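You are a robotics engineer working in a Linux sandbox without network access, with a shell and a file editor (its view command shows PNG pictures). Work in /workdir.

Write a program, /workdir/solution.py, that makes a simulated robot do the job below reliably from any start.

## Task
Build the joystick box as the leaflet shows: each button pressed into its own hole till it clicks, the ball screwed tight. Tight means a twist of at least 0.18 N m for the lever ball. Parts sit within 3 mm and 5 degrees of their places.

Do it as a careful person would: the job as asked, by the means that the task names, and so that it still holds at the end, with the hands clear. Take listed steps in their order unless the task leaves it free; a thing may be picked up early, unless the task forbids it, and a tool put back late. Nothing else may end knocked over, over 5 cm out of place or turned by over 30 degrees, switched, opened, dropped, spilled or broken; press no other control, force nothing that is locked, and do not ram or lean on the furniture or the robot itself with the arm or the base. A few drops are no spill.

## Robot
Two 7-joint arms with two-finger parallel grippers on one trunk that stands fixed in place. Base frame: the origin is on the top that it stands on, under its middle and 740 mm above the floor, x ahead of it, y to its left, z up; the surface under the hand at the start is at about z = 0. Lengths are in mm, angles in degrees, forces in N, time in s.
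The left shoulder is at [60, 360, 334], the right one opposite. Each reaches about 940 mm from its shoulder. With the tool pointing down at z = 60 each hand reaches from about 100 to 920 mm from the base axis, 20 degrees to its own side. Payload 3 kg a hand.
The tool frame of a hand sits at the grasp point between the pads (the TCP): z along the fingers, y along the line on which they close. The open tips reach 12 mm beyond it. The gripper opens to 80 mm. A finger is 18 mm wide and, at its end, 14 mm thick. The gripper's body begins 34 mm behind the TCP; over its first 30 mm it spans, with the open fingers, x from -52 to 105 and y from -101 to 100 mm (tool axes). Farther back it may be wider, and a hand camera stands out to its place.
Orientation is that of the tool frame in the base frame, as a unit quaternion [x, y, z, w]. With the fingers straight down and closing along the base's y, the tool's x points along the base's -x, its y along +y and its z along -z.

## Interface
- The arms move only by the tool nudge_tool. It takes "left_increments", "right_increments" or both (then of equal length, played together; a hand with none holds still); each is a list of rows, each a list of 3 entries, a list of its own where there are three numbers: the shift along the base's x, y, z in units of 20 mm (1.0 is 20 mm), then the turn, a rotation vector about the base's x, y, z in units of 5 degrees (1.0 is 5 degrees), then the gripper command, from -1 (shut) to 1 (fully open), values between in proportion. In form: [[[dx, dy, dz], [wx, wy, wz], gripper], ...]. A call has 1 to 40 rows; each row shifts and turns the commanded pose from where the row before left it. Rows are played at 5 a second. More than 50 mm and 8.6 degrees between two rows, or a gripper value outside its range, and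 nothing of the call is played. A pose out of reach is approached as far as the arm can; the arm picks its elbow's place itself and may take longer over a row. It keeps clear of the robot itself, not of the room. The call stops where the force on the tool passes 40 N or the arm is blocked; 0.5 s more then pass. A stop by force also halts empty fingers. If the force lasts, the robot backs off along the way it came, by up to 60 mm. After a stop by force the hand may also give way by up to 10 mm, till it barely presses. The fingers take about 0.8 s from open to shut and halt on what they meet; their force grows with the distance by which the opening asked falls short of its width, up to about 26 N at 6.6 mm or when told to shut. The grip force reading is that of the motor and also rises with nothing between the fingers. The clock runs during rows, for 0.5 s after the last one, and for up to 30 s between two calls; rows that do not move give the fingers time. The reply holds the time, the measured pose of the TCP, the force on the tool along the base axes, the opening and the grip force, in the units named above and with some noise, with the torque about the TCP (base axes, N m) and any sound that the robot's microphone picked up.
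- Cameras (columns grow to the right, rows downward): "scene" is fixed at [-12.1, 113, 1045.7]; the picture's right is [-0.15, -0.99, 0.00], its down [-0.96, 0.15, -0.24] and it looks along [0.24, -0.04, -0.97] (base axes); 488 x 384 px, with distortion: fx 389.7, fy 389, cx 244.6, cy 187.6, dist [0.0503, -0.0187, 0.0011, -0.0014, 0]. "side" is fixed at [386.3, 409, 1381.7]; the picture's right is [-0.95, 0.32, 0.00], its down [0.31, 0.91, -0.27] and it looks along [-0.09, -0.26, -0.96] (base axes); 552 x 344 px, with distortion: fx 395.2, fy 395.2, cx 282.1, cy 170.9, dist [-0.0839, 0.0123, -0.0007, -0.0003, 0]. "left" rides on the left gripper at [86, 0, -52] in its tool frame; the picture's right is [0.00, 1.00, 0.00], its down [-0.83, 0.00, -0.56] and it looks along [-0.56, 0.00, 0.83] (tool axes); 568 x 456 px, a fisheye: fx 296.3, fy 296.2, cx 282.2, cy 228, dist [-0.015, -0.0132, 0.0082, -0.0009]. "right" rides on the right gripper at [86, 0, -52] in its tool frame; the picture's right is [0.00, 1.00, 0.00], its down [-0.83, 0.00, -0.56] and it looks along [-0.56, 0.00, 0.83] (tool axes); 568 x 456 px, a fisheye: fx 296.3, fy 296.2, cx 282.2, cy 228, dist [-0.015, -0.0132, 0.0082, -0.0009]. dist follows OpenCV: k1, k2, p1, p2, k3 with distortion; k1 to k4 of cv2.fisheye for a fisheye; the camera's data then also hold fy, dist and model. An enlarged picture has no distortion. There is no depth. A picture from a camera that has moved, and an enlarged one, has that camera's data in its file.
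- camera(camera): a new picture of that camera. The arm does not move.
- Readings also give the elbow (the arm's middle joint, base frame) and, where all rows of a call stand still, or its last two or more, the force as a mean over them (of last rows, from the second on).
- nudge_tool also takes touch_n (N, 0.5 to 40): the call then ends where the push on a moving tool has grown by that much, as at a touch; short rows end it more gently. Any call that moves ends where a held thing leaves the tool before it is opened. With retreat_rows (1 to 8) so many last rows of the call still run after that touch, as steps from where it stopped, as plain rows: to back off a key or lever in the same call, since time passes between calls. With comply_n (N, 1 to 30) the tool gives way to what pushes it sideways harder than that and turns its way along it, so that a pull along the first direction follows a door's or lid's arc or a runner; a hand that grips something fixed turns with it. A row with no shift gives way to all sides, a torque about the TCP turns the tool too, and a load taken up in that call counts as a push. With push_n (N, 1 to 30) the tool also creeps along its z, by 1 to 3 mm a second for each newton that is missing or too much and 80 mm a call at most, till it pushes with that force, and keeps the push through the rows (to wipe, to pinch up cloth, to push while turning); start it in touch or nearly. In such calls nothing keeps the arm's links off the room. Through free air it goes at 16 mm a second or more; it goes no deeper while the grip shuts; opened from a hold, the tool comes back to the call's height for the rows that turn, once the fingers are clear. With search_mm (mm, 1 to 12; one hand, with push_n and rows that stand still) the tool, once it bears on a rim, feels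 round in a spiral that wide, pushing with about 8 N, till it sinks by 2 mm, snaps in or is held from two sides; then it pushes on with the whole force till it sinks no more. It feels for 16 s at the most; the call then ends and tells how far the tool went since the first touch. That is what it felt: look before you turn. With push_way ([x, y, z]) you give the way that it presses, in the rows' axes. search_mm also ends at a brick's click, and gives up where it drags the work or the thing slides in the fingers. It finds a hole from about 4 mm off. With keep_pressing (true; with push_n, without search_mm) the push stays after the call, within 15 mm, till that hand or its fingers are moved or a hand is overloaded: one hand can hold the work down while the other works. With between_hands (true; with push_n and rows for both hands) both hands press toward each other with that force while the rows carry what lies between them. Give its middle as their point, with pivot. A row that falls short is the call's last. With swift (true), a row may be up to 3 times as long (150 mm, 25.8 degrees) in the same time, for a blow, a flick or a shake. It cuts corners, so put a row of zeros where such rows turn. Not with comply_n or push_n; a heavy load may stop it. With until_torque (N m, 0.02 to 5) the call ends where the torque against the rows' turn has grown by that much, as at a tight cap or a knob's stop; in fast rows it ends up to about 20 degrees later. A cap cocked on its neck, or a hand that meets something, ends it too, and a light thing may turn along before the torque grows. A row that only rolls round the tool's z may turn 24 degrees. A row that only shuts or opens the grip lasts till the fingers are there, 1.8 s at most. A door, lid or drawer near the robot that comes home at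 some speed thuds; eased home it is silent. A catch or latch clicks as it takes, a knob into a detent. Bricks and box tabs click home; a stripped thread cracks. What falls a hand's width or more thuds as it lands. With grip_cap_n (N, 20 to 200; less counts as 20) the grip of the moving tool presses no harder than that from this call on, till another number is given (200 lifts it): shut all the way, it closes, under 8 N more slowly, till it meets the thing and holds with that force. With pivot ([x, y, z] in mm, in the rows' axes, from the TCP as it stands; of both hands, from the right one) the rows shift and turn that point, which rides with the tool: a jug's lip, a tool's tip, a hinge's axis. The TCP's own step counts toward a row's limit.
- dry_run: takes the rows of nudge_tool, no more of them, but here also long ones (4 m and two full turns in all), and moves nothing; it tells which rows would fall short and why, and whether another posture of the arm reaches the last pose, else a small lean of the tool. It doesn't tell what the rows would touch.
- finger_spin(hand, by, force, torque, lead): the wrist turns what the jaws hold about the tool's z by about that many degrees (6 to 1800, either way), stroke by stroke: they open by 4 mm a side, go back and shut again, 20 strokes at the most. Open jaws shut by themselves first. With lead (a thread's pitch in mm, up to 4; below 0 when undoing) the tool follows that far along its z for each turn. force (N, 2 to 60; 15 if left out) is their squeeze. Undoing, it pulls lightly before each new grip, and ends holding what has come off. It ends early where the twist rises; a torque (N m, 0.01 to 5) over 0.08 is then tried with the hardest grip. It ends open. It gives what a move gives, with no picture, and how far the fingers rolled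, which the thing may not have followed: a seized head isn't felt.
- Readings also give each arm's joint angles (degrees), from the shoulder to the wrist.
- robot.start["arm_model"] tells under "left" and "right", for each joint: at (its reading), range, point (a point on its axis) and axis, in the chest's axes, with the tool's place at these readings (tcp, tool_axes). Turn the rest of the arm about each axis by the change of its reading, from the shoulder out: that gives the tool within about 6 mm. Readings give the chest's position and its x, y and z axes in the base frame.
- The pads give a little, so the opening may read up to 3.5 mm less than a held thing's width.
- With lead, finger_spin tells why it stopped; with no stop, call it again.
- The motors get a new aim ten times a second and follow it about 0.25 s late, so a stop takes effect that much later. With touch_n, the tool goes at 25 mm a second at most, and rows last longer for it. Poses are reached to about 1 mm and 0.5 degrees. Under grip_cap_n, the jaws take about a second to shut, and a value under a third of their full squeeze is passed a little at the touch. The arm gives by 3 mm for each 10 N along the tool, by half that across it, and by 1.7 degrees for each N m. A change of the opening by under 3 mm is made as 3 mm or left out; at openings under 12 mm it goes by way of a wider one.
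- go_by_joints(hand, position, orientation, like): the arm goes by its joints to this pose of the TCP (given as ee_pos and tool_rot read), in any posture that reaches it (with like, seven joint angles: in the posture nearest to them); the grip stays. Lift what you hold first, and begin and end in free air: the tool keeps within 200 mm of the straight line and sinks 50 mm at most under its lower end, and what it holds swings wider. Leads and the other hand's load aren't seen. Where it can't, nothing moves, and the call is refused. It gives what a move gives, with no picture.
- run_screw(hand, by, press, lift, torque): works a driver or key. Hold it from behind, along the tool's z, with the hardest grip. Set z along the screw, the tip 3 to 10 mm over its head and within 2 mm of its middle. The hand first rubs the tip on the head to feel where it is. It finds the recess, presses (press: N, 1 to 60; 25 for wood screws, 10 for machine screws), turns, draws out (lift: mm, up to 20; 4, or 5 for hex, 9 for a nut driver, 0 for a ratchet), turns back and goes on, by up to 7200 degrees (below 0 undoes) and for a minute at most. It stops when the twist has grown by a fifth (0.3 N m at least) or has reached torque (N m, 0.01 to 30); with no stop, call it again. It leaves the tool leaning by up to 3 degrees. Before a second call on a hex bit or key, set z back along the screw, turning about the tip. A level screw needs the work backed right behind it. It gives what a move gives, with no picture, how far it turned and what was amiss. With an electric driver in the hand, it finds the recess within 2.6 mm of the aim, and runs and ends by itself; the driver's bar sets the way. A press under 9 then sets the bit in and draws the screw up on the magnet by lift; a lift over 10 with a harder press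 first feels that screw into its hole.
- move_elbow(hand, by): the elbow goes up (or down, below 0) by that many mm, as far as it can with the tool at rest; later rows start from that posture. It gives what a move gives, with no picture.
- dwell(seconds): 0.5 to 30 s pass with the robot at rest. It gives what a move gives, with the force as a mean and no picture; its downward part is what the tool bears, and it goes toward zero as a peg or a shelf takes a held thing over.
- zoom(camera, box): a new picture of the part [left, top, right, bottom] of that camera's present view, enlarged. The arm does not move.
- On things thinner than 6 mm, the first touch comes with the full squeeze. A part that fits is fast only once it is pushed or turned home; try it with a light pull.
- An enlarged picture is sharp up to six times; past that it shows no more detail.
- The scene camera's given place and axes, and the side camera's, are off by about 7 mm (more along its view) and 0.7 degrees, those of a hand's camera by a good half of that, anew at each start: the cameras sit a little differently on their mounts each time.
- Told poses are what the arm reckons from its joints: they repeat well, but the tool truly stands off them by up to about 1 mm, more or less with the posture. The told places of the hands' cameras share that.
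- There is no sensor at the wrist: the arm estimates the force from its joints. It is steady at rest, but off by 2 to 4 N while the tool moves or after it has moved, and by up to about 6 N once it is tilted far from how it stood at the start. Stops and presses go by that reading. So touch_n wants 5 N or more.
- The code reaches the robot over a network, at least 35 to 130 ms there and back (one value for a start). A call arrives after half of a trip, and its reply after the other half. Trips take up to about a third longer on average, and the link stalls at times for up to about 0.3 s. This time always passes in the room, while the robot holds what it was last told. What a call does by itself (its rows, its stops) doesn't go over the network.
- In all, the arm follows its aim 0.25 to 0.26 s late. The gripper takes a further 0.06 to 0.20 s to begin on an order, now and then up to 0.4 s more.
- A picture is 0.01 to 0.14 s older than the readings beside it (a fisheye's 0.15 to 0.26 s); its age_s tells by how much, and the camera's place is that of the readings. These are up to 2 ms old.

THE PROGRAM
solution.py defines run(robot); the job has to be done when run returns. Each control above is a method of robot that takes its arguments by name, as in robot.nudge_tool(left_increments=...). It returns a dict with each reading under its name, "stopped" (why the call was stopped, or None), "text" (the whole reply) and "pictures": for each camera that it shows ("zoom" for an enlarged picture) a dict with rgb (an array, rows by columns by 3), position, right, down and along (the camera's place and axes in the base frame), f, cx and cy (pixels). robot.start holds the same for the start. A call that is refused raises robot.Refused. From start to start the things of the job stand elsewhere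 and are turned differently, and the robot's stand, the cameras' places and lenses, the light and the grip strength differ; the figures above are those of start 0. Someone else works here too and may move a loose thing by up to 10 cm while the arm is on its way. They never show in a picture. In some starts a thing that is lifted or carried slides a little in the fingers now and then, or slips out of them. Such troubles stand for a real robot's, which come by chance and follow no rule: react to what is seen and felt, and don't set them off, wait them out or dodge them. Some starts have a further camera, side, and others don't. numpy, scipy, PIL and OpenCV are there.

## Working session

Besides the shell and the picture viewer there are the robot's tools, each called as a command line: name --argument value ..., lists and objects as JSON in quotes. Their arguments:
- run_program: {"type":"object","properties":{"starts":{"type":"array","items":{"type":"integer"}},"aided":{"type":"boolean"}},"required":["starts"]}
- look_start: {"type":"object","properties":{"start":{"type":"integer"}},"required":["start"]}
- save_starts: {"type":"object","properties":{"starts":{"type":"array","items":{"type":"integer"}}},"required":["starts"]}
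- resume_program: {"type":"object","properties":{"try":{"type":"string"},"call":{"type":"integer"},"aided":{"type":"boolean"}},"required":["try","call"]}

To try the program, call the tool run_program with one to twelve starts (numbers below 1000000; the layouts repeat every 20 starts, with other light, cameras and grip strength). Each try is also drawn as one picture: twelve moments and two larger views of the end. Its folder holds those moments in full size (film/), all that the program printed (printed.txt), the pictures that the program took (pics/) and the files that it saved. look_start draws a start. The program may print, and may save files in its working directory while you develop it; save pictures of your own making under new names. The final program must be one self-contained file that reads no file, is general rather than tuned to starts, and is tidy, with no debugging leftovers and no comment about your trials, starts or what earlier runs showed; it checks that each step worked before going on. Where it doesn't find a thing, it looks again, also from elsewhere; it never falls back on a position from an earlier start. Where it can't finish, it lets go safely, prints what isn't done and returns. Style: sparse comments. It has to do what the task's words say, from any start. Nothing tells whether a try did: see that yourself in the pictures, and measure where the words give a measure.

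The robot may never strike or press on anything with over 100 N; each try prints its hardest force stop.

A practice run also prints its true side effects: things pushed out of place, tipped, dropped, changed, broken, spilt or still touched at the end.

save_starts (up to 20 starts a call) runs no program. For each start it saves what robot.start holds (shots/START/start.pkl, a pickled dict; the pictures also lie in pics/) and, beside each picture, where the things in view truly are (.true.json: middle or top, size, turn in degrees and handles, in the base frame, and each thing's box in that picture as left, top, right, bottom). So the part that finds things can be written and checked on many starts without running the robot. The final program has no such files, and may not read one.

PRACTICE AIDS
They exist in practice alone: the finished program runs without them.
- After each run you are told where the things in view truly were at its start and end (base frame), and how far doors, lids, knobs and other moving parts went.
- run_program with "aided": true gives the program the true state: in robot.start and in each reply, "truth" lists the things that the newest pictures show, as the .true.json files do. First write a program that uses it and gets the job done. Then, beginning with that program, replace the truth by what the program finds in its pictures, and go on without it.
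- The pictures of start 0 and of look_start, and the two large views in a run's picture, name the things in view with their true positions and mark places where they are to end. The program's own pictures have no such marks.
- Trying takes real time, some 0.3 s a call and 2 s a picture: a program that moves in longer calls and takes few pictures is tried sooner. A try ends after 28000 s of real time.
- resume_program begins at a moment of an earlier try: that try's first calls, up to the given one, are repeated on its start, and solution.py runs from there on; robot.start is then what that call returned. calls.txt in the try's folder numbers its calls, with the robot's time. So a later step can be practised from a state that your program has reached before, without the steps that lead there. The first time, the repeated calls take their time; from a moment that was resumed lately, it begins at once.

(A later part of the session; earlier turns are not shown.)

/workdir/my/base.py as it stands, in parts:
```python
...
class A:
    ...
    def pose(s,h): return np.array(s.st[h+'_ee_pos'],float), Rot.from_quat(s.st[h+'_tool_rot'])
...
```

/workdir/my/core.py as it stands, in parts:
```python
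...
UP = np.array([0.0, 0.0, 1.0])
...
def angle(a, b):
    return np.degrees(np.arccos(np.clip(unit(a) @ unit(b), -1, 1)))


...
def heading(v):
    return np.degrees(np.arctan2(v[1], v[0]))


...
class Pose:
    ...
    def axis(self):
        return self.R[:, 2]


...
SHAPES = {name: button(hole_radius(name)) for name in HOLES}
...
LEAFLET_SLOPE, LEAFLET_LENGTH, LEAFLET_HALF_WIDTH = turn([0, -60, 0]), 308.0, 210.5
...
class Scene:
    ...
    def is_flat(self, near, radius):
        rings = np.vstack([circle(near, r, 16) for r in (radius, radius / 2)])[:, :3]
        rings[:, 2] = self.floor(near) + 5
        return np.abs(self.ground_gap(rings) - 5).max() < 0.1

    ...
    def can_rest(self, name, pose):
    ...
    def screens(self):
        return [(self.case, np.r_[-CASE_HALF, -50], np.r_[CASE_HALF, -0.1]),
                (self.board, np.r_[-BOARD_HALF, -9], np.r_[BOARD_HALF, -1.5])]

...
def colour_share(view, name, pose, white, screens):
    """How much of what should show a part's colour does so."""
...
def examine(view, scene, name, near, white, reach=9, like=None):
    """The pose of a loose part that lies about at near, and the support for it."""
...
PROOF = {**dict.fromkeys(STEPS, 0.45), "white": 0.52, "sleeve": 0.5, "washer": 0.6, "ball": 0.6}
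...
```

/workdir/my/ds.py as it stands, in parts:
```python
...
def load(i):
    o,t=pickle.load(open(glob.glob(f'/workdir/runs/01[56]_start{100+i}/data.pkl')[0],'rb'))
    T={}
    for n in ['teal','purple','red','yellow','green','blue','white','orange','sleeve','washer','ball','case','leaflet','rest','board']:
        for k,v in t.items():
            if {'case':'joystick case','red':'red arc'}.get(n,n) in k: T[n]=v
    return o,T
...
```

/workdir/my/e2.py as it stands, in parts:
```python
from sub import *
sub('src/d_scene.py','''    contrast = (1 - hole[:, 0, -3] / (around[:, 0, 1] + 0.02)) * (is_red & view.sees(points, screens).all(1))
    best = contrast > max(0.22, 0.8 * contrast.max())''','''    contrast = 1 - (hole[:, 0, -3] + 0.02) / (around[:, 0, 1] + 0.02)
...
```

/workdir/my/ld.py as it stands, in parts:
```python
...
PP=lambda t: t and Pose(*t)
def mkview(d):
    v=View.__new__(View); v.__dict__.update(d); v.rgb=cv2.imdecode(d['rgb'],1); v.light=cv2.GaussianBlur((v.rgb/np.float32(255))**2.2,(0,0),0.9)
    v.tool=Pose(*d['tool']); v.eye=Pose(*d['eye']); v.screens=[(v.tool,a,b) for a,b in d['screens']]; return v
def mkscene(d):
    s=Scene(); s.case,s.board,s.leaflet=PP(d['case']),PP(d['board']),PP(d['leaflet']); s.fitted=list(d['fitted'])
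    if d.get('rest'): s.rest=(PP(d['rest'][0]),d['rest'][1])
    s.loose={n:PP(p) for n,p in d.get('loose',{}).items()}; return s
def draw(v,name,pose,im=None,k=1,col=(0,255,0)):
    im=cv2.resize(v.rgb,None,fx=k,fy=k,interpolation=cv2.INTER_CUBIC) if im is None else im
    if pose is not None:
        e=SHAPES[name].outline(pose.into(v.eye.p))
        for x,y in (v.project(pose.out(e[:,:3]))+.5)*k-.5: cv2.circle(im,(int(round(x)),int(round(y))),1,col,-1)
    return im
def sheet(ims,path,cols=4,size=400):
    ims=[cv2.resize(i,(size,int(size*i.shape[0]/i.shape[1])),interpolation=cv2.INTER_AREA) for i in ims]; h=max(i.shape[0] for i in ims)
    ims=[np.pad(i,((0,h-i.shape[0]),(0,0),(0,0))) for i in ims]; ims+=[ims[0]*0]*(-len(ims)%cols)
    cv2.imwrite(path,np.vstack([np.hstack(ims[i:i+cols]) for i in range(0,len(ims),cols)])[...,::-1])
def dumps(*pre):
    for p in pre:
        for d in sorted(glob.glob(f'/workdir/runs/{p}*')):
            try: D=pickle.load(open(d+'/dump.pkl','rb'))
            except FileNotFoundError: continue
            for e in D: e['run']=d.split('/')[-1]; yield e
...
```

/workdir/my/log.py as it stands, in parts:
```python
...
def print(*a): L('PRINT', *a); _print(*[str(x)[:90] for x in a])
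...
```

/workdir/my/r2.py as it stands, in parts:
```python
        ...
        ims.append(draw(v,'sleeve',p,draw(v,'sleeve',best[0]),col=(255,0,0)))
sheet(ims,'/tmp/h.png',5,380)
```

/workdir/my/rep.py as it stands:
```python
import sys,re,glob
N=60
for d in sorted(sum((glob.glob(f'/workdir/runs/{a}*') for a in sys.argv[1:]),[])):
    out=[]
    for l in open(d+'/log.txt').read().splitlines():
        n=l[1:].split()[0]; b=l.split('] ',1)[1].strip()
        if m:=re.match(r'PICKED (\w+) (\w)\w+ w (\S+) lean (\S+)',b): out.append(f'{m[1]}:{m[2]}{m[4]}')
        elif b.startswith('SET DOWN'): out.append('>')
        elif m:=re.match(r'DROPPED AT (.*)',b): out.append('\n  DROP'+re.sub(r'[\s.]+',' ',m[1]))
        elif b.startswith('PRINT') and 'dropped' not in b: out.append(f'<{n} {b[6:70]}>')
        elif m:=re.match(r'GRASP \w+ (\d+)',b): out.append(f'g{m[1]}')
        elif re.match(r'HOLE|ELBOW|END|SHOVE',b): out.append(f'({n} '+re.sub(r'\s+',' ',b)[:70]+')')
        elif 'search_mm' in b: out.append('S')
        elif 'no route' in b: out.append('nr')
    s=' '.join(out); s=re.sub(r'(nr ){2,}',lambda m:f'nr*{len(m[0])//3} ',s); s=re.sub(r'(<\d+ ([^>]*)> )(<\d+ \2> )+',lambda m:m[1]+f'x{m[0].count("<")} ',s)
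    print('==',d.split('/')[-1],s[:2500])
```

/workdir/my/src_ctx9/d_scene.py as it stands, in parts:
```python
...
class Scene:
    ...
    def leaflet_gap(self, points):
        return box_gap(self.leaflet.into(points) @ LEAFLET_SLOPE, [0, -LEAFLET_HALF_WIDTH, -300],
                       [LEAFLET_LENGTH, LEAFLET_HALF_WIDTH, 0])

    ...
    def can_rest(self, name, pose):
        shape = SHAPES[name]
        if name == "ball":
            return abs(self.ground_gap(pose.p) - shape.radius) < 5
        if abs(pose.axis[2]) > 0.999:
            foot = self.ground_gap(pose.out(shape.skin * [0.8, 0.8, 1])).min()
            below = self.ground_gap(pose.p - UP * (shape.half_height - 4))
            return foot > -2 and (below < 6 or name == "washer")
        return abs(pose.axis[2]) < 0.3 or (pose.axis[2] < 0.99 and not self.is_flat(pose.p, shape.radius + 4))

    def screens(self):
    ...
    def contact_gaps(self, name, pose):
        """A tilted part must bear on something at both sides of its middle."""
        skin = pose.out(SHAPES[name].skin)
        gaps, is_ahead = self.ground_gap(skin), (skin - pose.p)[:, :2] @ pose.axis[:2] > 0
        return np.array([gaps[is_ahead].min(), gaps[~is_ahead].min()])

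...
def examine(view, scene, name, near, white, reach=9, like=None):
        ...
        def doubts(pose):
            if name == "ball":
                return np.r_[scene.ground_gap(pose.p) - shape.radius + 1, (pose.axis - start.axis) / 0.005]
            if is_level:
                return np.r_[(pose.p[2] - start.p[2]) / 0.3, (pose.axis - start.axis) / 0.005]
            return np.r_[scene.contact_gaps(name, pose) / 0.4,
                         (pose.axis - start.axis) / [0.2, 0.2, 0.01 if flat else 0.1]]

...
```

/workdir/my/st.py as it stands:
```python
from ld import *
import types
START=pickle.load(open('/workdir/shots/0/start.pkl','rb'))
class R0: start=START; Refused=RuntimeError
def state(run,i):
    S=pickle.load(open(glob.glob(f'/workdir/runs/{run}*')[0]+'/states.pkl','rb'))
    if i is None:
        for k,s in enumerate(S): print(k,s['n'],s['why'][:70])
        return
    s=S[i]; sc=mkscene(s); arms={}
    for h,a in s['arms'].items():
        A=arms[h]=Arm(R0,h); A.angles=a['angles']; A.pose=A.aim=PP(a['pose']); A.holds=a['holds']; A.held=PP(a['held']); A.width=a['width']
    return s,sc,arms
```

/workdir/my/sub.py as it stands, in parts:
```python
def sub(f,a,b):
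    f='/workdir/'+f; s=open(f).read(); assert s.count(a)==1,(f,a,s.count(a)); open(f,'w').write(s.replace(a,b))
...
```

run_program --starts '[690,691,695]' --aided true

```text
start 690: the program ran to its end; ended at 481 s after 294 calls; force stops 0; side effects: none; picture: runs/040_start690/film.png
truly, at the start (base frame, mm): shaft sleeve middle [463.0, 203.0, 25.0], turned 71.0 degrees; dust washer middle [275.0, 311.0, 22.0], turned 90.0 degrees; large red arcade button middle [192.0, -285.0, 24.0], turned 98.0 degrees; large yellow arcade button middle [339.0, -247.0, 24.0], turned 72.0 degrees; large green arcade button middle [130.0, -34.0, 15.0], turned -107.0 degrees; large blue arcade button middle [446.0, -155.0, 24.0], turned 47.0 degrees; large white arcade button middle [151.0, -130.0, 16.0], turned 90.0 degrees; large orange arcade button middle [446.0, -234.0, 24.0], turned -104.0 degrees; small teal arcade button middle [425.0, -287.0, 24.0], turned 37.0 degrees; small purple arcade button middle [459.0, -90.0, 24.0], turned -123.0 degrees; lever ball middle [429.0, 351.0, 26.0], turned -103.0 degrees; joystick box leaflet middle [592.0, 48.0, 133.0], turned -90.0 degrees; joystick case middle [335.0, 85.0, 55.0], turned -90.0 degrees; grey project board middle [325.0, 85.0, 5.0], turned -90.0 degrees; peg rest middle [275.0, 345.0, 17.0], turned -90.0 degrees
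truly, at the end (base frame, mm): shaft sleeve middle [323.0, 173.0, 75.0], turned 30.0 degrees; dust washer middle [322.0, 173.0, 60.0], turned 84.0 degrees; large red arcade button middle [192.0, -285.0, 24.0], turned 98.0 degrees; large yellow arcade button middle [339.0, -247.0, 24.0], turned 72.0 degrees; large green arcade button middle [130.0, -34.0, 15.0], turned -107.0 degrees; large blue arcade button middle [446.0, -155.0, 24.0], turned 47.0 degrees; large white arcade button middle [151.0, -130.0, 16.0], turned 90.0 degrees; large orange arcade button middle [446.0, -234.0, 24.0], turned -104.0 degrees; small teal arcade button middle [425.0, -287.0, 24.0], turned 37.0 degrees; small purple arcade button middle [459.0, -90.0, 24.0], turned -123.0 degrees; lever ball middle [323.0, 173.0, 107.0], turned -113.0 degrees
way 1 w 33.3 [-122.0, (-0.21, -121.0), (-0.22, -121.0), (-0.04, -120.0), (-0.09, -120.0), (-0.02, -119.0), (-0.04, -119.0), (-0.18, -118.0), (-0.11, -118.0), (-0.03, -117.0), (-0.02, -116.0), (-0.08, -116.0), (0.08, -115.0), (-0.03, -115.0), (0.05, -114.0), (0.04, -114.0), (-0.0, -113.0)]

start 691: the program ran to its end; ended at 453 s after 313 calls; force stops 0; side effects: none; picture: runs/040_start691/film.png
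truly, at the start (base frame, mm): shaft sleeve middle [515.0, 357.0, 25.0], turned 125.0 degrees; dust washer middle [325.0, 361.0, 22.0], turned 90.0 degrees; large red arcade button middle [210.0, -162.0, 19.0], turned -20.0 degrees; large yellow arcade button middle [383.0, -74.0, 24.0], turned 44.0 degrees; large green arcade button middle [241.0, 110.0, 24.0], turned 155.0 degrees; large blue arcade button middle [402.0, -288.0, 16.0], turned -1.0 degrees; large white arcade button middle [294.0, -140.0, 24.0], turned -121.0 degrees; large orange arcade button middle [466.0, -224.0, 24.0], turned -128.0 degrees; small teal arcade button middle [471.0, -138.0, 24.0], turned -142.0 degrees; small purple arcade button middle [519.0, -82.0, 24.0], turned 90.0 degrees; lever ball middle [384.0, 408.0, 26.0], turned -30.0 degrees; joystick box leaflet middle [650.0, 135.0, 133.0], turned -90.0 degrees; peg rest middle [325.0, 395.0, 17.0], turned -90.0 degrees; joystick case middle [385.0, 135.0, 55.0], turned -90.0 degrees; grey project board middle [375.0, 135.0, 5.0], turned -90.0 degrees
truly, at the end (base frame, mm): shaft sleeve middle [373.0, 223.0, 75.0], turned 128.0 degrees; dust washer middle [372.0, 222.0, 60.0], turned 110.0 degrees; large red arcade button middle [210.0, -162.0, 19.0], turned -20.0 degrees; large yellow arcade button middle [383.0, -74.0, 24.0], turned 44.0 degrees; large green arcade button middle [241.0, 110.0, 24.0], turned 155.0 degrees; large blue arcade button middle [402.0, -288.0, 16.0], turned -1.0 degrees; large white arcade button middle [294.0, -140.0, 24.0], turned -121.0 degrees; large orange arcade button middle [466.0, -224.0, 24.0], turned -128.0 degrees; small teal arcade button middle [471.0, -138.0, 24.0], turned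 -142.0 degrees; small purple arcade button middle [519.0, -82.0, 24.0], turned 90.0 degrees; lever ball middle [372.0, 223.0, 107.0], turned -36.0 degrees
the washer part slipped out of the fingers
way 1 w 32.5 [-45.0, (-0.04, -44.0), (-0.08, -44.0), (-0.18, -44.0), (-0.23, -43.0), (-0.04, -42.0), (-0.14, -42.0), (-0.17, -41.0), (-0.01, -41.0), (-0.12, -40.0), (0.03, -40.0), (-0.11, -39.0), (-0.07, -38.0), (-0.06, -38.0), (-0.16, -37.0), (-0.11, -37.0), (-0.09, -36.0)]

start 695: the program ran to its end; ended at 1576 s after 1431 calls; force stops 0; side effects: none; picture: runs/040_start695/film.png
truly, at the start (base frame, mm): shaft sleeve middle [541.0, 241.0, 13.0], turned -80.0 degrees; dust washer middle [325.0, 311.0, 22.0], turned 90.0 degrees; large red arcade button middle [233.0, -240.0, 24.0], turned -39.0 degrees; large yellow arcade button middle [507.0, -251.0, 24.0], turned -35.0 degrees; large green arcade button middle [190.0, -89.0, 15.0], turned -117.0 degrees; large blue arcade button middle [400.0, -255.0, 24.0], turned 159.0 degrees; large white arcade button middle [141.0, -188.0, 15.0], turned -3.0 degrees; large orange arcade button middle [293.0, -330.0, 19.0], turned 73.0 degrees; small teal arcade button middle [461.0, -176.0, 24.0], turned 110.0 degrees; small purple arcade button middle [428.0, -106.0, 24.0], turned -97.0 degrees; lever ball middle [274.0, 458.0, 26.0], turned 116.0 degrees; joystick box leaflet middle [650.0, 85.0, 133.0], turned -90.0 degrees; peg rest middle [325.0, 345.0, 17.0], turned -90.0 degrees; joystick case middle [385.0, 85.0, 55.0], turned -90.0 degrees; grey project board middle [375.0, 85.0, 5.0], turned -90.0 degrees
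truly, at the end (base frame, mm): shaft sleeve middle [541.0, 263.0, 7.0], turned -93.0 degrees; dust washer middle [325.0, 311.0, 22.0], turned 90.0 degrees; large red arcade button middle [233.0, -240.0, 24.0], turned -39.0 degrees; large yellow arcade button middle [507.0, -251.0, 24.0], turned -35.0 degrees; large green arcade button middle [190.0, -89.0, 15.0], turned -117.0 degrees; large blue arcade button middle [400.0, -255.0, 24.0], turned 159.0 degrees; large white arcade button middle [141.0, -188.0, 15.0], turned -3.0 degrees; large orange arcade button middle [293.0, -330.0, 19.0], turned 73.0 degrees; small teal arcade button middle [461.0, -176.0, 24.0], turned 110.0 degrees; small purple arcade button middle [428.0, -106.0, 24.0], turned -97.0 degrees; lever ball middle [274.0, 458.0, 26.0], turned 116.0 degrees
the sleeve part had to be pushed into the open
the sleeve part was not gripped
the sleeve part was not gripped
the sleeve part was not gripped
the sleeve part was not gripped
the sleeve part is no longer where it was seen
the sleeve part was not gripped
the sleeve part is no longer where it was seen
the sleeve part had to be pushed into the open
the sleeve part is no longer where it was seen
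the sleeve part does not lie still
the sleeve part is no longer where it was seen
the sleeve part had to be pushed into the open
the sleeve part is no longer where it was seen
the sleeve part had to be pushed into the open
the sleeve part had to be pushed into the open
gave up on the sleeve part
not done: teal, purple, red, yellow, green, blue, white, orange, sleeve, washer, ball
```

```bash
cd /workdir && ls runs | grep -E "start(15|115|215|315|415|515|615|635|655|695)$"; grep -h "sleeve" shots/15/*scene*.true.json | head -0; python3 - <<'EOF'
import json,glob
for s in (15,5015):
    for f in sorted(glob.glob(f'/workdir/shots/{s}/**/*scene.true.json',recursive=True)):
        j=json.load(open(f)); j=j if isinstance(j,list) else j.get('things',j)
        print(s,[ {k:v for k,v in t.items() if k!='box'} for t in j if 'sleeve' in t['name']])
EOF
python3 my/rep.py 040_start695; grep -n "sleeve" runs/040_start695/log.txt | cut -c1-170 | head -14
```

```text
016_start115
025_start215
029_start415
030_start515
031_start515
032_start515
040_start695
15 [{'name': 'shaft sleeve', 'centre': [541.0, 241.0, 13.0], 'size': [14.0, 14.0, 32.0], 'yaw': -80.0, 'tilt': 65, 'foot_top_z': [-2.0, 28.0]}]
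5015 [{'name': 'shaft sleeve', 'centre': [541.0, 241.0, 13.0], 'size': [14.0, 14.0, 32.0], 'yaw': -80.0, 'tilt': 65, 'foot_top_z': [-2.0, 28.0]}]
== 040_start695 g26 (170 SHOVE sleeve True [529.2 231.7 14.8] [528.4 361.6 93.1] [ 0. -0. -10.]) <170 the sleeve part had to be pushed into the open> g21 <257 the sleeve part was not gripped> g21 <329 the sleeve part was not gripped> g25 <408 the sleeve part was not gripped> g24 <485 the sleeve part was not gripped> g20 <554 the sleeve part is no longer where it was seen> (615 SHOVE sleeve False [540.4 263.3 14. ] [420. 379.8 379.8] [-2.2 -2.6 -9) g25 <637 the sleeve part was not gripped> (670 SHOVE sleeve False [540.5 263.1 13.4] [400.2 270. 369.8] [ -0.7 -0. -1) g24 g10 <708 the sleeve part is no longer where it was seen> (787 SHOVE sleeve True [539.9 262.5 14.9] [527.4 311.9 93.8] [ 0. -0. -10.]) <787 the sleeve part had to be pushed into the open> g11 <870 the sleeve part is no longer where it was seen> (936 SHOVE sleeve False [540.6 263.3 13.5] [419.7 379.7 380.2] [-2.2 -2.6 -) g24 (953 SHOVE sleeve False [541.2 263. 1.4] [504.8 263.8 81.4] [ 5.9 -0.1 -8.1) g35 (976 SHOVE sleeve False [541.2 263.3 3.9] [520.5 263.1 77.5] [ 2.5 -0. -9.7) g15 <983 the sleeve part does not lie still> (1047 SHOVE sleeve False [540.6 263.3 13.5] [420. 379.6 379.8] [-2.2 -2.6 -9) g24 (1065 SHOVE sleeve False [541.2 263. 1.3] [504.6 264.2 81.2] [ 5.9 -0.1 -8.1) g35 <1091 the sleeve part is no longer where it was seen> (1135 SHOVE sleeve True [540. 262.5 14.7] [527.9 311.8 93.6] [ -0. 0. -10.]) <1135 the sleeve part had to be pushed into the open> (1190 SHOVE sleeve False [540.5 263.4 13.5] [419.6 379.7 380.2] [-2.2 -2.6 -) g24 (1207 SHOVE sleeve False [541.2 263.1 1.4] [504.4 263.6 81.4] [ 5.9 -0.1 -8.) g34 <1230 the sleeve part is no longer where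 it was seen> (1296 SHOVE sleeve False [540.4 263.4 14.1] [420.2 379.8 380.3] [-2.2 -2.6 -) g25 (1334 SHOVE sleeve True [540.2 263.6 17.6] [528.4 313.5 95.5] [ -0. -0. -10.) <1334 the sleeve part had to be pushed into the open> (1389 SHOVE sleeve False [540.2 263.1 13.7] [419.4 379.7 380. ] [-2.2 -2.7 -) g24 (1429 SHOVE sleeve True [540.5 263.6 17.5] [528.8 313. 96.5] [ 0. 0. -10.]) <1429 the sleeve part had to be pushed into the open> <1429 gave up on the sleeve part> <1429 not done: teal, purple, red, yellow, green, blue, white, orange,> (1431 END 0 cpu 592 mem 289)
13:[96 88]   examine sleeve  [540.9 239.4  13.7] tilt 62 sup 0.42 err [-0.1 -1.6  0.7] 65
14:[97 88]   examine sleeve  [ 465.2 -178.7   16. ] tilt 90 sup 0.38 err [ -75.8 -419.7    3. ] 65
28:[111 88]   examine sleeve  [540.2 237.4  15.2] tilt 70 sup 0.68 err [-0.8 -3.6  2.2] 65
39:[152 156] GRASP sleeve 26
40:[154 158]   examine sleeve like [539.7 241.   13.2] tilt 67 sup 0.51 err [-1.3 -0.   0.2] 65
41:[154 158]   examine sleeve  [529.2 231.7  14.8] tilt 89 sup 0.66 err [-11.8  -9.3   1.8] 65
44:[170 188] SHOVE sleeve True [529.2 231.7  14.8] [528.4 361.6  93.1] [  0.  -0. -10.]
45:[170 188] PRINT the sleeve part had to be pushed into the open
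53:[183 196]   examine sleeve  [246.8 472.9  16. ] tilt 90 sup 0.16 err [-294.2  204.9    9. ] 90
66:[196 196]   examine sleeve  [ 150.7 -192.1    7. ] tilt 90 sup 0.22 err [-390.3 -460.1   -0. ] 90
73:[213 227]   examine sleeve  [540.7 268.1  13.6] tilt 64 sup 0.49 err [-0.3  0.1  6.6] 90
79:[235 243]   examine sleeve  [539.6 270.7  14.7] tilt 73 sup 0.61 err [-1.4  2.7  7.7] 90
82:[250 261] GRASP sleeve 21
83:[252 262]   examine sleeve like [539.7 268.7  15.1] tilt 74 sup 0.40 err [-1.3  0.7  8.1] 90
```

```bash
cd /workdir && python3 my/rep.py 030_start515 031_start515 032_start515 025_start215 029_start415 | grep -o "==.\{14\}\|.\{0,120\}sleeve.\{0,60\}" | cut -c1-260; grep -n "sleeve" runs/032_start515/log.txt | cut -c1-150 | head -12; cd my; cat > d10.py <<'EOF'
from st import *
ims=[]
for e in dumps('040_start695','032_start515'):
    if e['kind']=='close' and e['name']=='sleeve':
        v=mkview(e['view']); im=draw(v,'sleeve',PP(e['pose'])); cv2.putText(im,e['run'][-3:]+' '+str(e['n']),(5,30),0,1,(255,255,0),2); ims.append(im); print(e['n'],e['truth']['sleeve'],e['pose'][0])
sheet(ims[:3]+ims[5:6]+ims[-4:],'/tmp/h.png',4,420)
EOF
python3 d10.py
```

```text
== 025_start215 teal:r-0 S purple:r0 red:l-0 yellow:r0 green:l0 blue:l-0 white:l0 orange:l-20 <368 the sleeve part is no longer where it was seen> sleeve:l-85 > sleeve:l
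70 > sleeve:l0 washer:r5 S ball:l50 > ball:l-0 (548 END 11 cpu 109)
== 029_start415 
  DROP[272 3 25 ] 83 white:l-77 > white:l-35 > white:l-0 orange:l-20 sleeve:l-75 
  DROP[555 350 7 ] 90 sleeve:l70 > sleeve:l70 washer:r0 
== 030_start515 <137 the sleeve part was not gripped> <185 the sleeve part is no longer where it was seen> x7 sleeve:l87 > sleeve:l70 washer:r5 ball:l50 
== 031_start515 
== 032_start515 teal:r-0 purple:r-0 red:l-0 yellow:r0 green:l0 blue:l-0 white:l0 orange:l-20 sleeve:l-80 > sleeve:l80 washer:r5 ball:l50 > ball:l0 S (725 END 11 cpu 86 mem 2
12:[102 84]   examine sleeve  [541.6 241.8  13. ] tilt 66 sup 0.47 err [ 0.6  0.8 -0. ] 65
13:[103 84]   examine sleeve  [541.4 213.2  14.6] tilt 73 sup 0.13 err [  0.4 -27.8   1.6] 65
21:[111 84]   examine sleeve  [541.6 237.   15.2] tilt 74 sup 0.56 err [ 0.6 -4.   2.2] 65
145:[548 541]   examine sleeve like [541.2 241.3  12.4] tilt 66 sup 0.65 err [ 0.2  0.3 -0.6] 64
146:[556 548]   examine sleeve like [541.5 241.2  12.9] tilt 66 sup 0.75 err [ 0.5  0.2 -0.1] 64
149:[561 557] PICKED sleeve left w 11.9 lean -80 q [ 20.8  15.2  -1.3 147.1  41.6   3.4 -24.2]
152:[593 601]   examine sleeve like [451.3 584.1   6.9] tilt 90 sup 0.70 err [-0.7  0.1 -0.1] 90
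155:[598 610] PICKED sleeve left w 11.9 lean 80 q [-30.9  10.3   3.1 153.7  30.2   8.2 -57.6]
154 (array([541., 241.,  13.]), 65) [539.7  240.99  13.17]
252 (array([541., 268.,   7.]), 90) [539.68 268.71  15.08]
324 (array([542., 269.,   7.]), 90) [540.52 268.82  15.76]
403 (array([541., 263.,   7.]), 90) [540.74 263.66  13.6 ]
480 (array([541., 263.,   7.]), 90) [540.59 263.31  14.74]
554 (array([541., 263.,   7.]), 90) [539.54 262.81  15.45]
632 (array([541., 263.,   7.]), 90) [540.84 264.02  13.66]
691 (array([541., 263.,   7.]), 90) [540.63 263.54  13.54]
708 (array([541., 263.,   7.]), 90) [523.93 264.95  17.34]
870 (array([541., 263.,   7.]), 90) [ 454.85 -173.39   16.02]
953 (array([541., 263.,   7.]), 90) [540.76 263.63  13.62]
976 (array([541., 263.,   7.]), 90) [541.23 263.27   3.87]
983 (array([541., 263.,   7.]), 90) [528.56 262.96  16.99]
1065 (array([541., 263.,   7.]), 90) [540.65 263.68  13.55]
1091 (array([541., 263.,   7.]), 90) [527.22 262.59  12.17]
1207 (array([541., 263.,   7.]), 90) [540.68 263.76  13.58]
1230 (array([541., 263.,   7.]), 90) [527.29 262.86  12.26]
1313 (array([541., 263.,   7.]), 90) [540.77 263.56  13.61]
1408 (array([541., 263.,   7.]), 90) [541.06 263.6   13.79]
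548 (array([541., 241.,  13.]), 64) [541.19 241.31  12.42]
556 (array([541., 241.,  13.]), 64) [541.45 241.2   12.86]
593 (array([452., 584.,   7.]), 90) [451.33 584.14   6.94]
```

View /tmp/h.png

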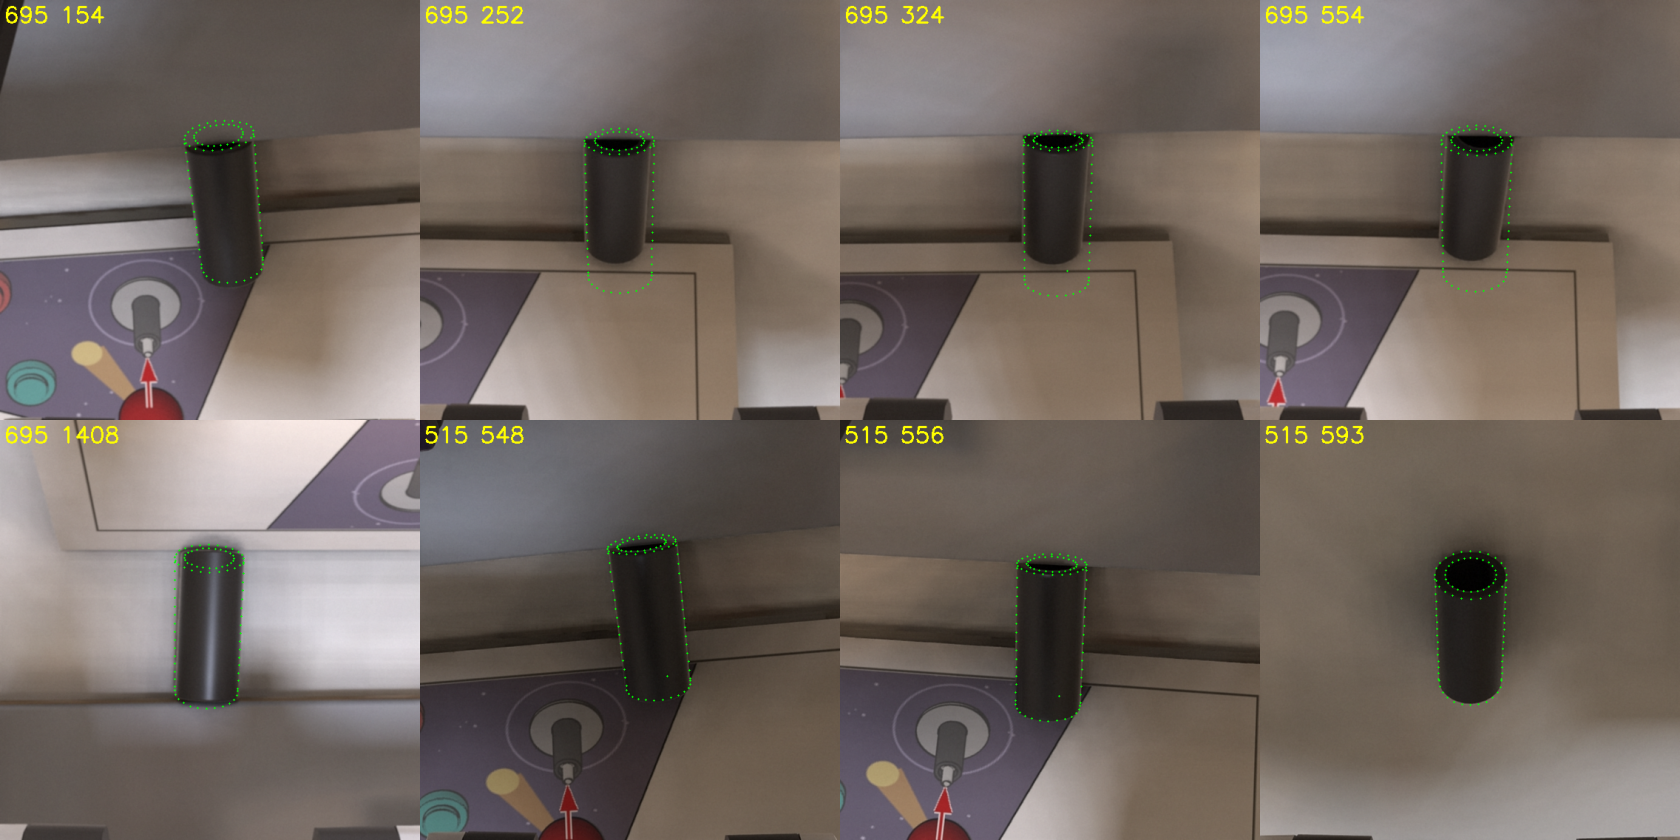

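```bash
cd /workdir/my && cp core.py core_old.py && cat > mk2.py <<'EOF'
from st import *
out=[]
for e in dumps('029','030','031','032','033','035','036','037','038','040'):
    if e['kind'] not in ('close','ident'): continue
    t,tilt=e['truth'][e['name']]
    if tilt is None or e['name']=='ball': continue
    sc=mkscene(e); sc.board.p[2]=9
    near=e['like'][0] if e['kind']=='close' else e['near']
    v=mkview(e['view'])
    if np.linalg.norm((near-t)[:2])>25 or sc.is_flat(t,SHAPES[e['name']].radius+15): continue
    if e['name']=='washer' or tilt in (0,180): continue
    out.append(e)
pickle.dump(out,open('/tmp/nf.pkl','wb')); print(len(out))
import collections; print(collections.Counter((e['run'],e['name']) for e in out).most_common(12))
EOF
python3 mk2.py; cat > r2.py <<'EOF'
from st import *
from multiprocessing import Pool
E=pickle.load(open('/tmp/nf.pkl','rb'))
seen={}; K=[]
for e in E:
    k=(e['run'],e['name'],e['kind'],tuple(e['truth'][e['name']][0])); seen[k]=seen.get(k,0)+1
    if seen[k]<=3: K.append(e)
def one(e):
    n=e['name']; t,tilt=e['truth'][n]; sc=mkscene(e); sc.board.p[2]=9; v=mkview(e['view']); w=e['white'][e.get('arm',e['hand'])]
    near=e['like'][0] if e['kind']=='close' else e['near']
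    p,s=examine(v,sc,n,near,w,17 if n=='white' else 9); a=angle(p.axis,UP)
    if n=='sleeve': a=min(a,180-a); tilt=min(tilt,180-tilt)
    return e['run'],e['n'],e['kind'],n,t,tilt,np.linalg.norm(p.p-t),abs(a-tilt),s
R=Pool(2).map(one,K); pickle.dump(R,open(f'/tmp/r2_{sys.argv[1]}.pkl','wb'))
for kind in ('close','ident'):
    Q=[r for r in R if r[2]==kind]; ok=lambda r: r[8]>=PROOF[r[3]]
    print(kind,len(Q),'good',sum(ok(r) and r[6]<3.5 and r[7]<12 for r in Q),'wrong',sum(ok(r) and not(r[6]<3.5 and r[7]<12) for r in Q),'very wrong',sum(ok(r) and r[6]>7 for r in Q),'unsure',sum(not ok(r) for r in Q),'median err %.2f'%np.median([r[6] for r in Q]))
if len(sys.argv)>2:
    for r,o in zip(R,pickle.load(open(f'/tmp/r2_{sys.argv[2]}.pkl','rb'))):
        if abs(r[6]-o[6])>2 or (r[3]=='sleeve' and r[6]>3.5): print(r[0][:3],r[0][-3:],*r[1:6],'%.1f %.0f %.2f'%o[6:],'-> %.1f %.0f %.2f'%r[6:])
EOF
time OMP_NUM_THREADS=1 python3 r2.py a
```

```text
193
[(('036_start646', 'teal'), 34), (('040_start695', 'sleeve'), 18), (('030_start515', 'sleeve'), 17), (('037_start663', 'teal'), 8), (('037_start666', 'white'), 8), (('029_start415', 'sleeve'), 5), (('037_start672', 'red'), 5), (('029_start415', 'orange'), 4), (('038_start681', 'orange'), 4), (('037_start660', 'teal'), 3), (('037_start663', 'white'), 3), (('029_start402', 'white'), 2)]
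close 85 good 73 wrong 2 very wrong 1 unsure 10 median err 0.74
ident 49 good 45 wrong 0 very wrong 0 unsure 4 median err 1.47
real	2m45.617s
user	5m7.794s
sys	0m1.599s
```

```bash
cd /workdir/my && cat > e3.py <<'EOF'
from sub import *
sub('src/d_scene.py','''[0, -LEAFLET_HALF_WIDTH, -300],''','''[6, -LEAFLET_HALF_WIDTH, -300],''')
sub('src/d_scene.py','''        return abs(pose.axis[2]) < 0.3 or (pose.axis[2] < 0.99 and not self.is_flat(pose.p, shape.radius + 4))
''','''        if self.is_flat(pose.p, shape.radius + 4):
            return abs(pose.axis[2]) < 0.3
        return pose.axis[2] < 0.99 and self.contact_gaps(name, pose).max() < 2.5
''')
sub('src/d_scene.py','''            return np.r_[scene.contact_gaps(name, pose) / 0.4,''','''            return np.r_[scene.contact_gaps(name, pose) / (0.4 if flat else 1.0),''')
EOF
python3 e3.py; python3 build.py; OMP_NUM_THREADS=1 python3 r2.py b a
```

```text
close 85 good 76 wrong 8 very wrong 7 unsure 1 median err 0.79
ident 49 good 46 wrong 0 very wrong 0 unsure 3 median err 1.51
030 515 171 close sleeve [547. 251.   7.] 90 8.7 39 0.45 -> 9.6 7 0.68
030 515 185 close sleeve [547. 251.   7.] 90 10.6 6 0.47 -> 10.0 4 0.51
030 515 224 close sleeve [547. 251.   7.] 90 8.6 38 0.45 -> 9.6 7 0.69
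037 663 579 close white [535.  96.  20.] 54 10.3 54 0.37 -> 3.3 27 0.46
037 663 579 ident white [535.  96.  20.] 54 10.3 54 0.37 -> 3.3 27 0.46
037 666 623 ident white [ 547. -253.   16.] 82 4.3 82 0.36 -> 1.4 21 0.44
040 695 154 close sleeve [541. 241.  13.] 65 15.2 24 0.66 -> 18.0 24 0.72
040 695 252 close sleeve [541. 268.   7.] 90 12.4 90 0.44 -> 2.4 1 0.62
040 695 324 close sleeve [542. 269.   7.] 90 11.5 90 0.43 -> 6.9 34 0.55
040 695 403 close sleeve [541. 263.   7.] 90 6.5 26 0.49 -> 8.1 7 0.70
040 695 480 close sleeve [541. 263.   7.] 90 6.5 26 0.49 -> 8.2 6 0.59
040 695 554 close sleeve [541. 263.   7.] 90 7.3 10 0.40 -> 13.1 9 0.52
```

```bash
cd /workdir/my && cat > d11.py <<'EOF'
from st import *
E=pickle.load(open('/tmp/nf.pkl','rb')); ims=[]
_fp=core.fit_part; F=[]
def fp(*a,**k):
    r=_fp(*a,**k); F.append((a[2],)+r); return r
core.fit_part=fp
for e in E:
    if (e['run'][:3],e['n']) not in (('030',171),('040',154),('040',403),('040',554)) or e['kind']!='close': continue
    n=e['name']; sc=mkscene(e); sc.board.p[2]=9; v=mkview(e['view']); F.clear()
    p,s=examine(v,sc,n,e['like'][0],e['white'][e['hand']],9); print(e['n'],e['truth'][n],'board',sc.board.p[0]+150,'leaflet',sc.leaflet.p,'eye',v.eye.p)
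    for st,q,su in F[4:]: print('  ',st.p.round(),f'{angle(st.axis,UP):.0f} ->',q.p.round(1),f'{angle(q.axis,UP):.0f} {heading(q.axis):.0f} {su:.2f}',sc.contact_gaps(n,q).round(1),sc.can_rest(n,q))
    im=draw(v,n,p,k=1); ims.append(im)
sheet(ims,'/tmp/h.png',4,460)
EOF
python3 d11.py
```

```text
171 (array([547., 251.,   7.]), 90) board 524.643350140513 leaflet [551.06  84.83   0.15] eye [544.99 254.11 180.63]
   [546. 252.  20.] 76 -> [539.6 252.   12.9] 77 -1 0.31 [ 0.  -0.2] True
   [542. 252.  16.] 90 -> [540.4 252.   15.6] 90 178 0.38 [-0.  -0.2] True
   [541. 252.  11.] 76 -> [541.1 251.9  14.6] 83 179 0.68 [ 0.6 -1.4] True
   [540. 252.   7.] 90 -> [541.1 251.9  11. ] 87 179 0.47 [ 0.3 -1.6] True
   [540. 252.   7.] 90 -> [541.1 251.9  11. ] 93 -1 0.47 [-1.6  0.3] True
   [546. 252.  14.] 62 -> [546.  251.9  15.5] 54 1 0.45 [-0.8  0.5] True
154 (array([541., 241.,  13.]), 65) board 524.1235859688383 leaflet [549.74  84.43   0.25] eye [425.1  251.42  98.59]
   [538. 241.  14.] 62 -> [540.6 241.   13.4] 63 -0 0.63 [-0.2 -0. ] True
   [550. 233.  14.] 62 -> [550.3 232.9  15.5] 68 75 0.47 [-0.2  0.3] True
   [541. 232.   7.] 90 -> [540.5 231.3   7.1] 91 89 0.65 [-0.1  0.2] True
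   [541. 232.   7.] 90 -> [540.5 231.3   7.1] 89 -91 0.64 [ 0.1 -0.1] True
   [539. 240.  14.] 62 -> [540.6 241.   13.4] 63 -0 0.62 [-0.  -0.2] True
   [549. 240.  11.] 76 -> [540.4 240.3   7.7] 82 -1 0.42 [-3.  -1.6] True
403 (array([541., 263.,   7.]), 90) board 524.1235859688383 leaflet [549.74  84.43   0.25] eye [542.86 264.65 167.78]
   [541. 263.  14.] 62 -> [540.8 263.7  13.7] 62 -2 0.47 [-0. -0.] True
   [541. 263.  19.] 90 -> [540.3 263.6  17.1] 93 177 0.36 [ 0.3 -0.6] True
   [540. 263.  11.] 76 -> [540.6 263.   13.4] 80 179 0.56 [ 0.2 -1.8] True
   [541. 263.  11.] 76 -> [541.1 263.5  16.3] 77 -4 0.56 [-0.9  1.2] True
   [541. 263.  14.] 62 -> [540.8 263.7  13.7] 62 -2 0.47 [-0. -0.] True
   [540. 263.   7.] 90 -> [540.9 263.2   9.7] 98 179 0.54 [ 0.2 -3.3] True
554 (array([541., 263.,   7.]), 90) board 524.1235859688383 leaflet [549.74  84.43   0.25] eye [431.92 259.25 124.63]
   [540. 264.  15.] 76 -> [539.5 263.   15. ] 75 -3 0.35 [-0.1 -0. ] True
   [532. 254.  11.] 76 -> [532.1 253.6   8.8] 81 87 0.55 [ 0.4 -0.5] True
   [541. 262.  11.] 76 -> [538.7 261.9  12.4] 76 -180 0.41 [ 0.3 -0.3] True
   [544. 264.  11.] 76 -> [541.8 262.9  14.3] 64 -3 0.38 [-0.8  1. ] True
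   [543. 264.  14.] 62 -> [541.9 262.9  14.3] 60 -3 0.36 [-0.1  0.1] True
   [542. 263.   7.] 90 -> [539.9 263.    9.5] 90 -2 0.51 [-2.3 -1. ] True
```

View /tmp/h.png

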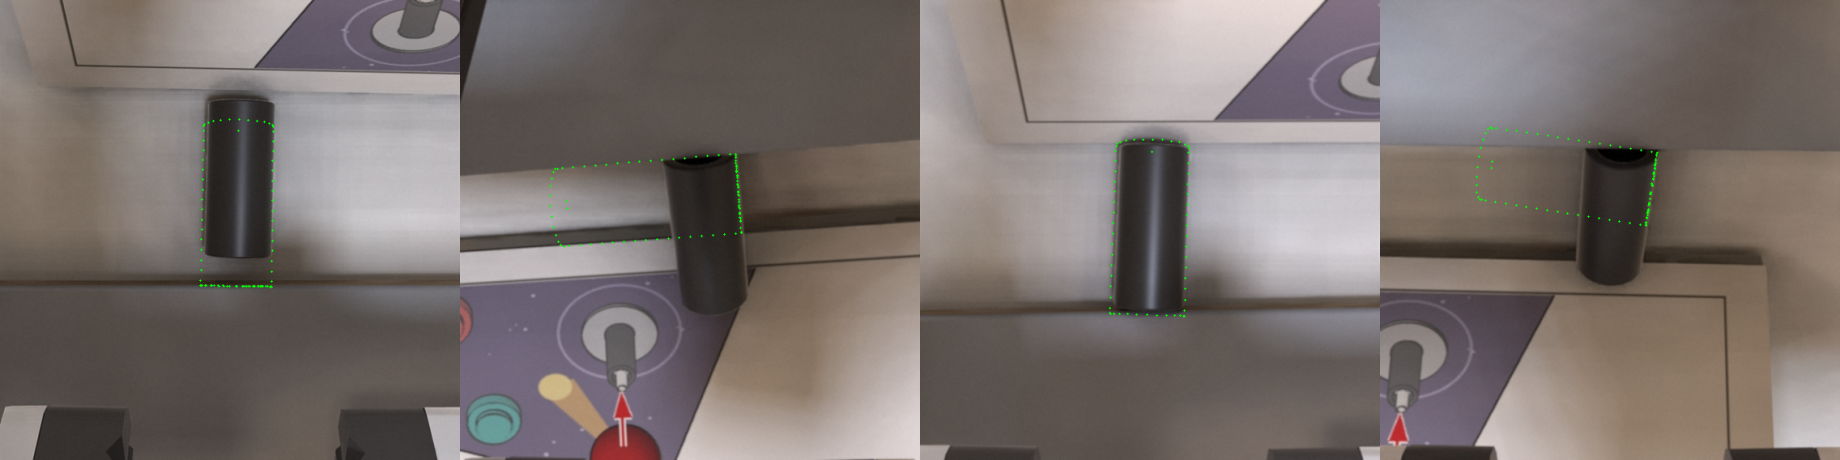

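```bash
cd /workdir/my && cat > d12.py <<'EOF'
from st import *
for run in ('040_start695','030_start515','037_start663'):
    S=pickle.load(open(f'/workdir/runs/{run}/states.pkl','rb'))
    print(run,[(s['n'],[t['centre'] for k,t in s['truth'].items() if 'leaflet' in k or 'board' in k]) for s in S[:3]+S[-1:]], S[0]['leaflet'][0], heading(S[0]['leaflet'][1][:,0]))
print([t for k,t in S[0]['truth'].items() if 'leaflet' in k])
out=[]
for d in sorted(glob.glob('/workdir/runs/03[3578]*')):
    try: D=pickle.load(open(d+'/dump.pkl','rb'))
    except FileNotFoundError: continue
    e=D[0]; out.append((int(d[-3:])%20,round(e['leaflet'][0][0],1),round(e['leaflet'][0][2],1)))
print(sorted(out))
EOF
python3 d12.py; cat > d13.py <<'EOF'
from st import *
import collections
R=collections.defaultdict(list)
for e in dumps('032','033','035','036','037','038','040'):
    if e['kind'] not in('close','ident') or e['pose'] is None: continue
    n=e['name']; t=e['truth'][n][0]; p=PP(e['pose'])
    if np.linalg.norm(p.p-t)>3.5: continue
    sc=mkscene(e); v=mkview(e['view']); R[n if n in('sleeve','washer','white','ball') else 'col'].append(colour_share(v,n,p,e['white'][e.get('arm',e['hand'])],sc.screens()))
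for n,r in R.items(): print(n,len(r),np.percentile(r,[0,2,5,10,25,50]))
EOF
python3 d13.py
```

```text
040_start695 [(170, [[652.0, 85.0, 133.0], [375.0, 85.0, 5.0]]), (257, [[652.0, 85.0, 133.0], [375.0, 85.0, 5.0]]), (329, [[652.0, 85.0, 133.0], [375.0, 85.0, 5.0]]), (1429, [[652.0, 85.0, 133.0], [375.0, 85.0, 5.0]])] [549.74  84.43   0.25] 0.002268108298554949
030_start515 [(137, [[658.0, 82.0, 133.0], [375.0, 85.0, 5.0]]), (185, [[658.0, 82.0, 133.0], [375.0, 85.0, 5.0]]), (247, [[658.0, 82.0, 133.0], [375.0, 85.0, 5.0]]), (666, [[658.0, 82.0, 133.0], [375.0, 85.0, 5.0]])] [551.06  84.83   0.15] -0.0765540075035086
037_start663 [(117, [[650.0, 85.0, 133.0], [375.0, 85.0, 5.0]]), (161, [[650.0, 85.0, 133.0], [375.0, 85.0, 5.0]]), (181, [[650.0, 85.0, 133.0], [375.0, 85.0, 5.0]]), (670, [[650.0, 85.0, 133.0], [375.0, 85.0, 5.0]])] [551.93  84.13   0.41] -0.26273927043368994
[{'name': 'joystick box leaflet', 'centre': [650.0, 85.0, 133.0], 'size': [420.0, 193.0, 265.0], 'yaw': -90.0, 'tilt': 0, 'foot_top_z': [0.0, 265.0]}]
[(0, np.float64(550.0), np.float64(0.1)), (0, np.float64(550.4), np.float64(0.3)), (1, np.float64(549.5), np.float64(-0.3)), (1, np.float64(550.4), np.float64(-0.1)), (2, np.float64(546.5), np.float64(-0.0)), (2, np.float64(546.8), np.float64(0.1)), (3, np.float64(549.8), np.float64(0.2)), (3, np.float64(551.9), np.float64(0.4)), (4, np.float64(493.0), np.float64(-0.0)), (4, np.float64(495.2), np.float64(0.2)), (5, np.float64(545.4), np.float64(0.2)), (5, np.float64(546.6), np.float64(0.0)), (6, np.float64(555.8), np.float64(0.1)), (6, np.float64(556.6), np.float64(0.3)), (7, np.float64(540.7), np.float64(-0.2)), (7, np.float64(541.8), np.float64(-0.3)), (8, np.float64(549.6), np.float64(-0.1)), (8, np.float64(550.5), np.float64(0.2)), (9, np.float64(547.6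), np.float64(0.3)), (9, np.float64(548.7), np.float64(0.0)), (10, np.float64(491.4), np.float64(-0.4)), (11, np.float64(550.6), np.float64(0.1)), (12, np.float64(551.4), np.float64(0.1)), (12, np.float64(552.5), np.float64(0.3)), (13, np.float64(548.6), np.float64(0.3)), (13, np.float64(549.0), np.float64(0.2)), (14, np.float64(487.7), np.float64(0.3)), (14, np.float64(488.9), np.float64(0.1)), (16, np.float64(546.0), np.float64(0.1)), (16, np.float64(547.0), np.float64(0.0)), (17, np.float64(501.6), np.float64(0.0)), (17, np.float64(503.9), np.float64(0.1)), (18, np.float64(551.5), np.float64(0.2)), (19, np.float64(544.8), np.float64(0.3))]
col 968 [0.55 0.86 0.9  0.93 0.97 1.  ]
white 169 [0.88 1.   1.   1.   1.   1.  ]
sleeve 180 [0.31 0.31 0.31 0.46 0.73 0.87]
washer 199 [1. 1. 1. 1. 1. 1.]
ball 274 [0.7  0.99 0.99 0.99 1.   1.  ]
```

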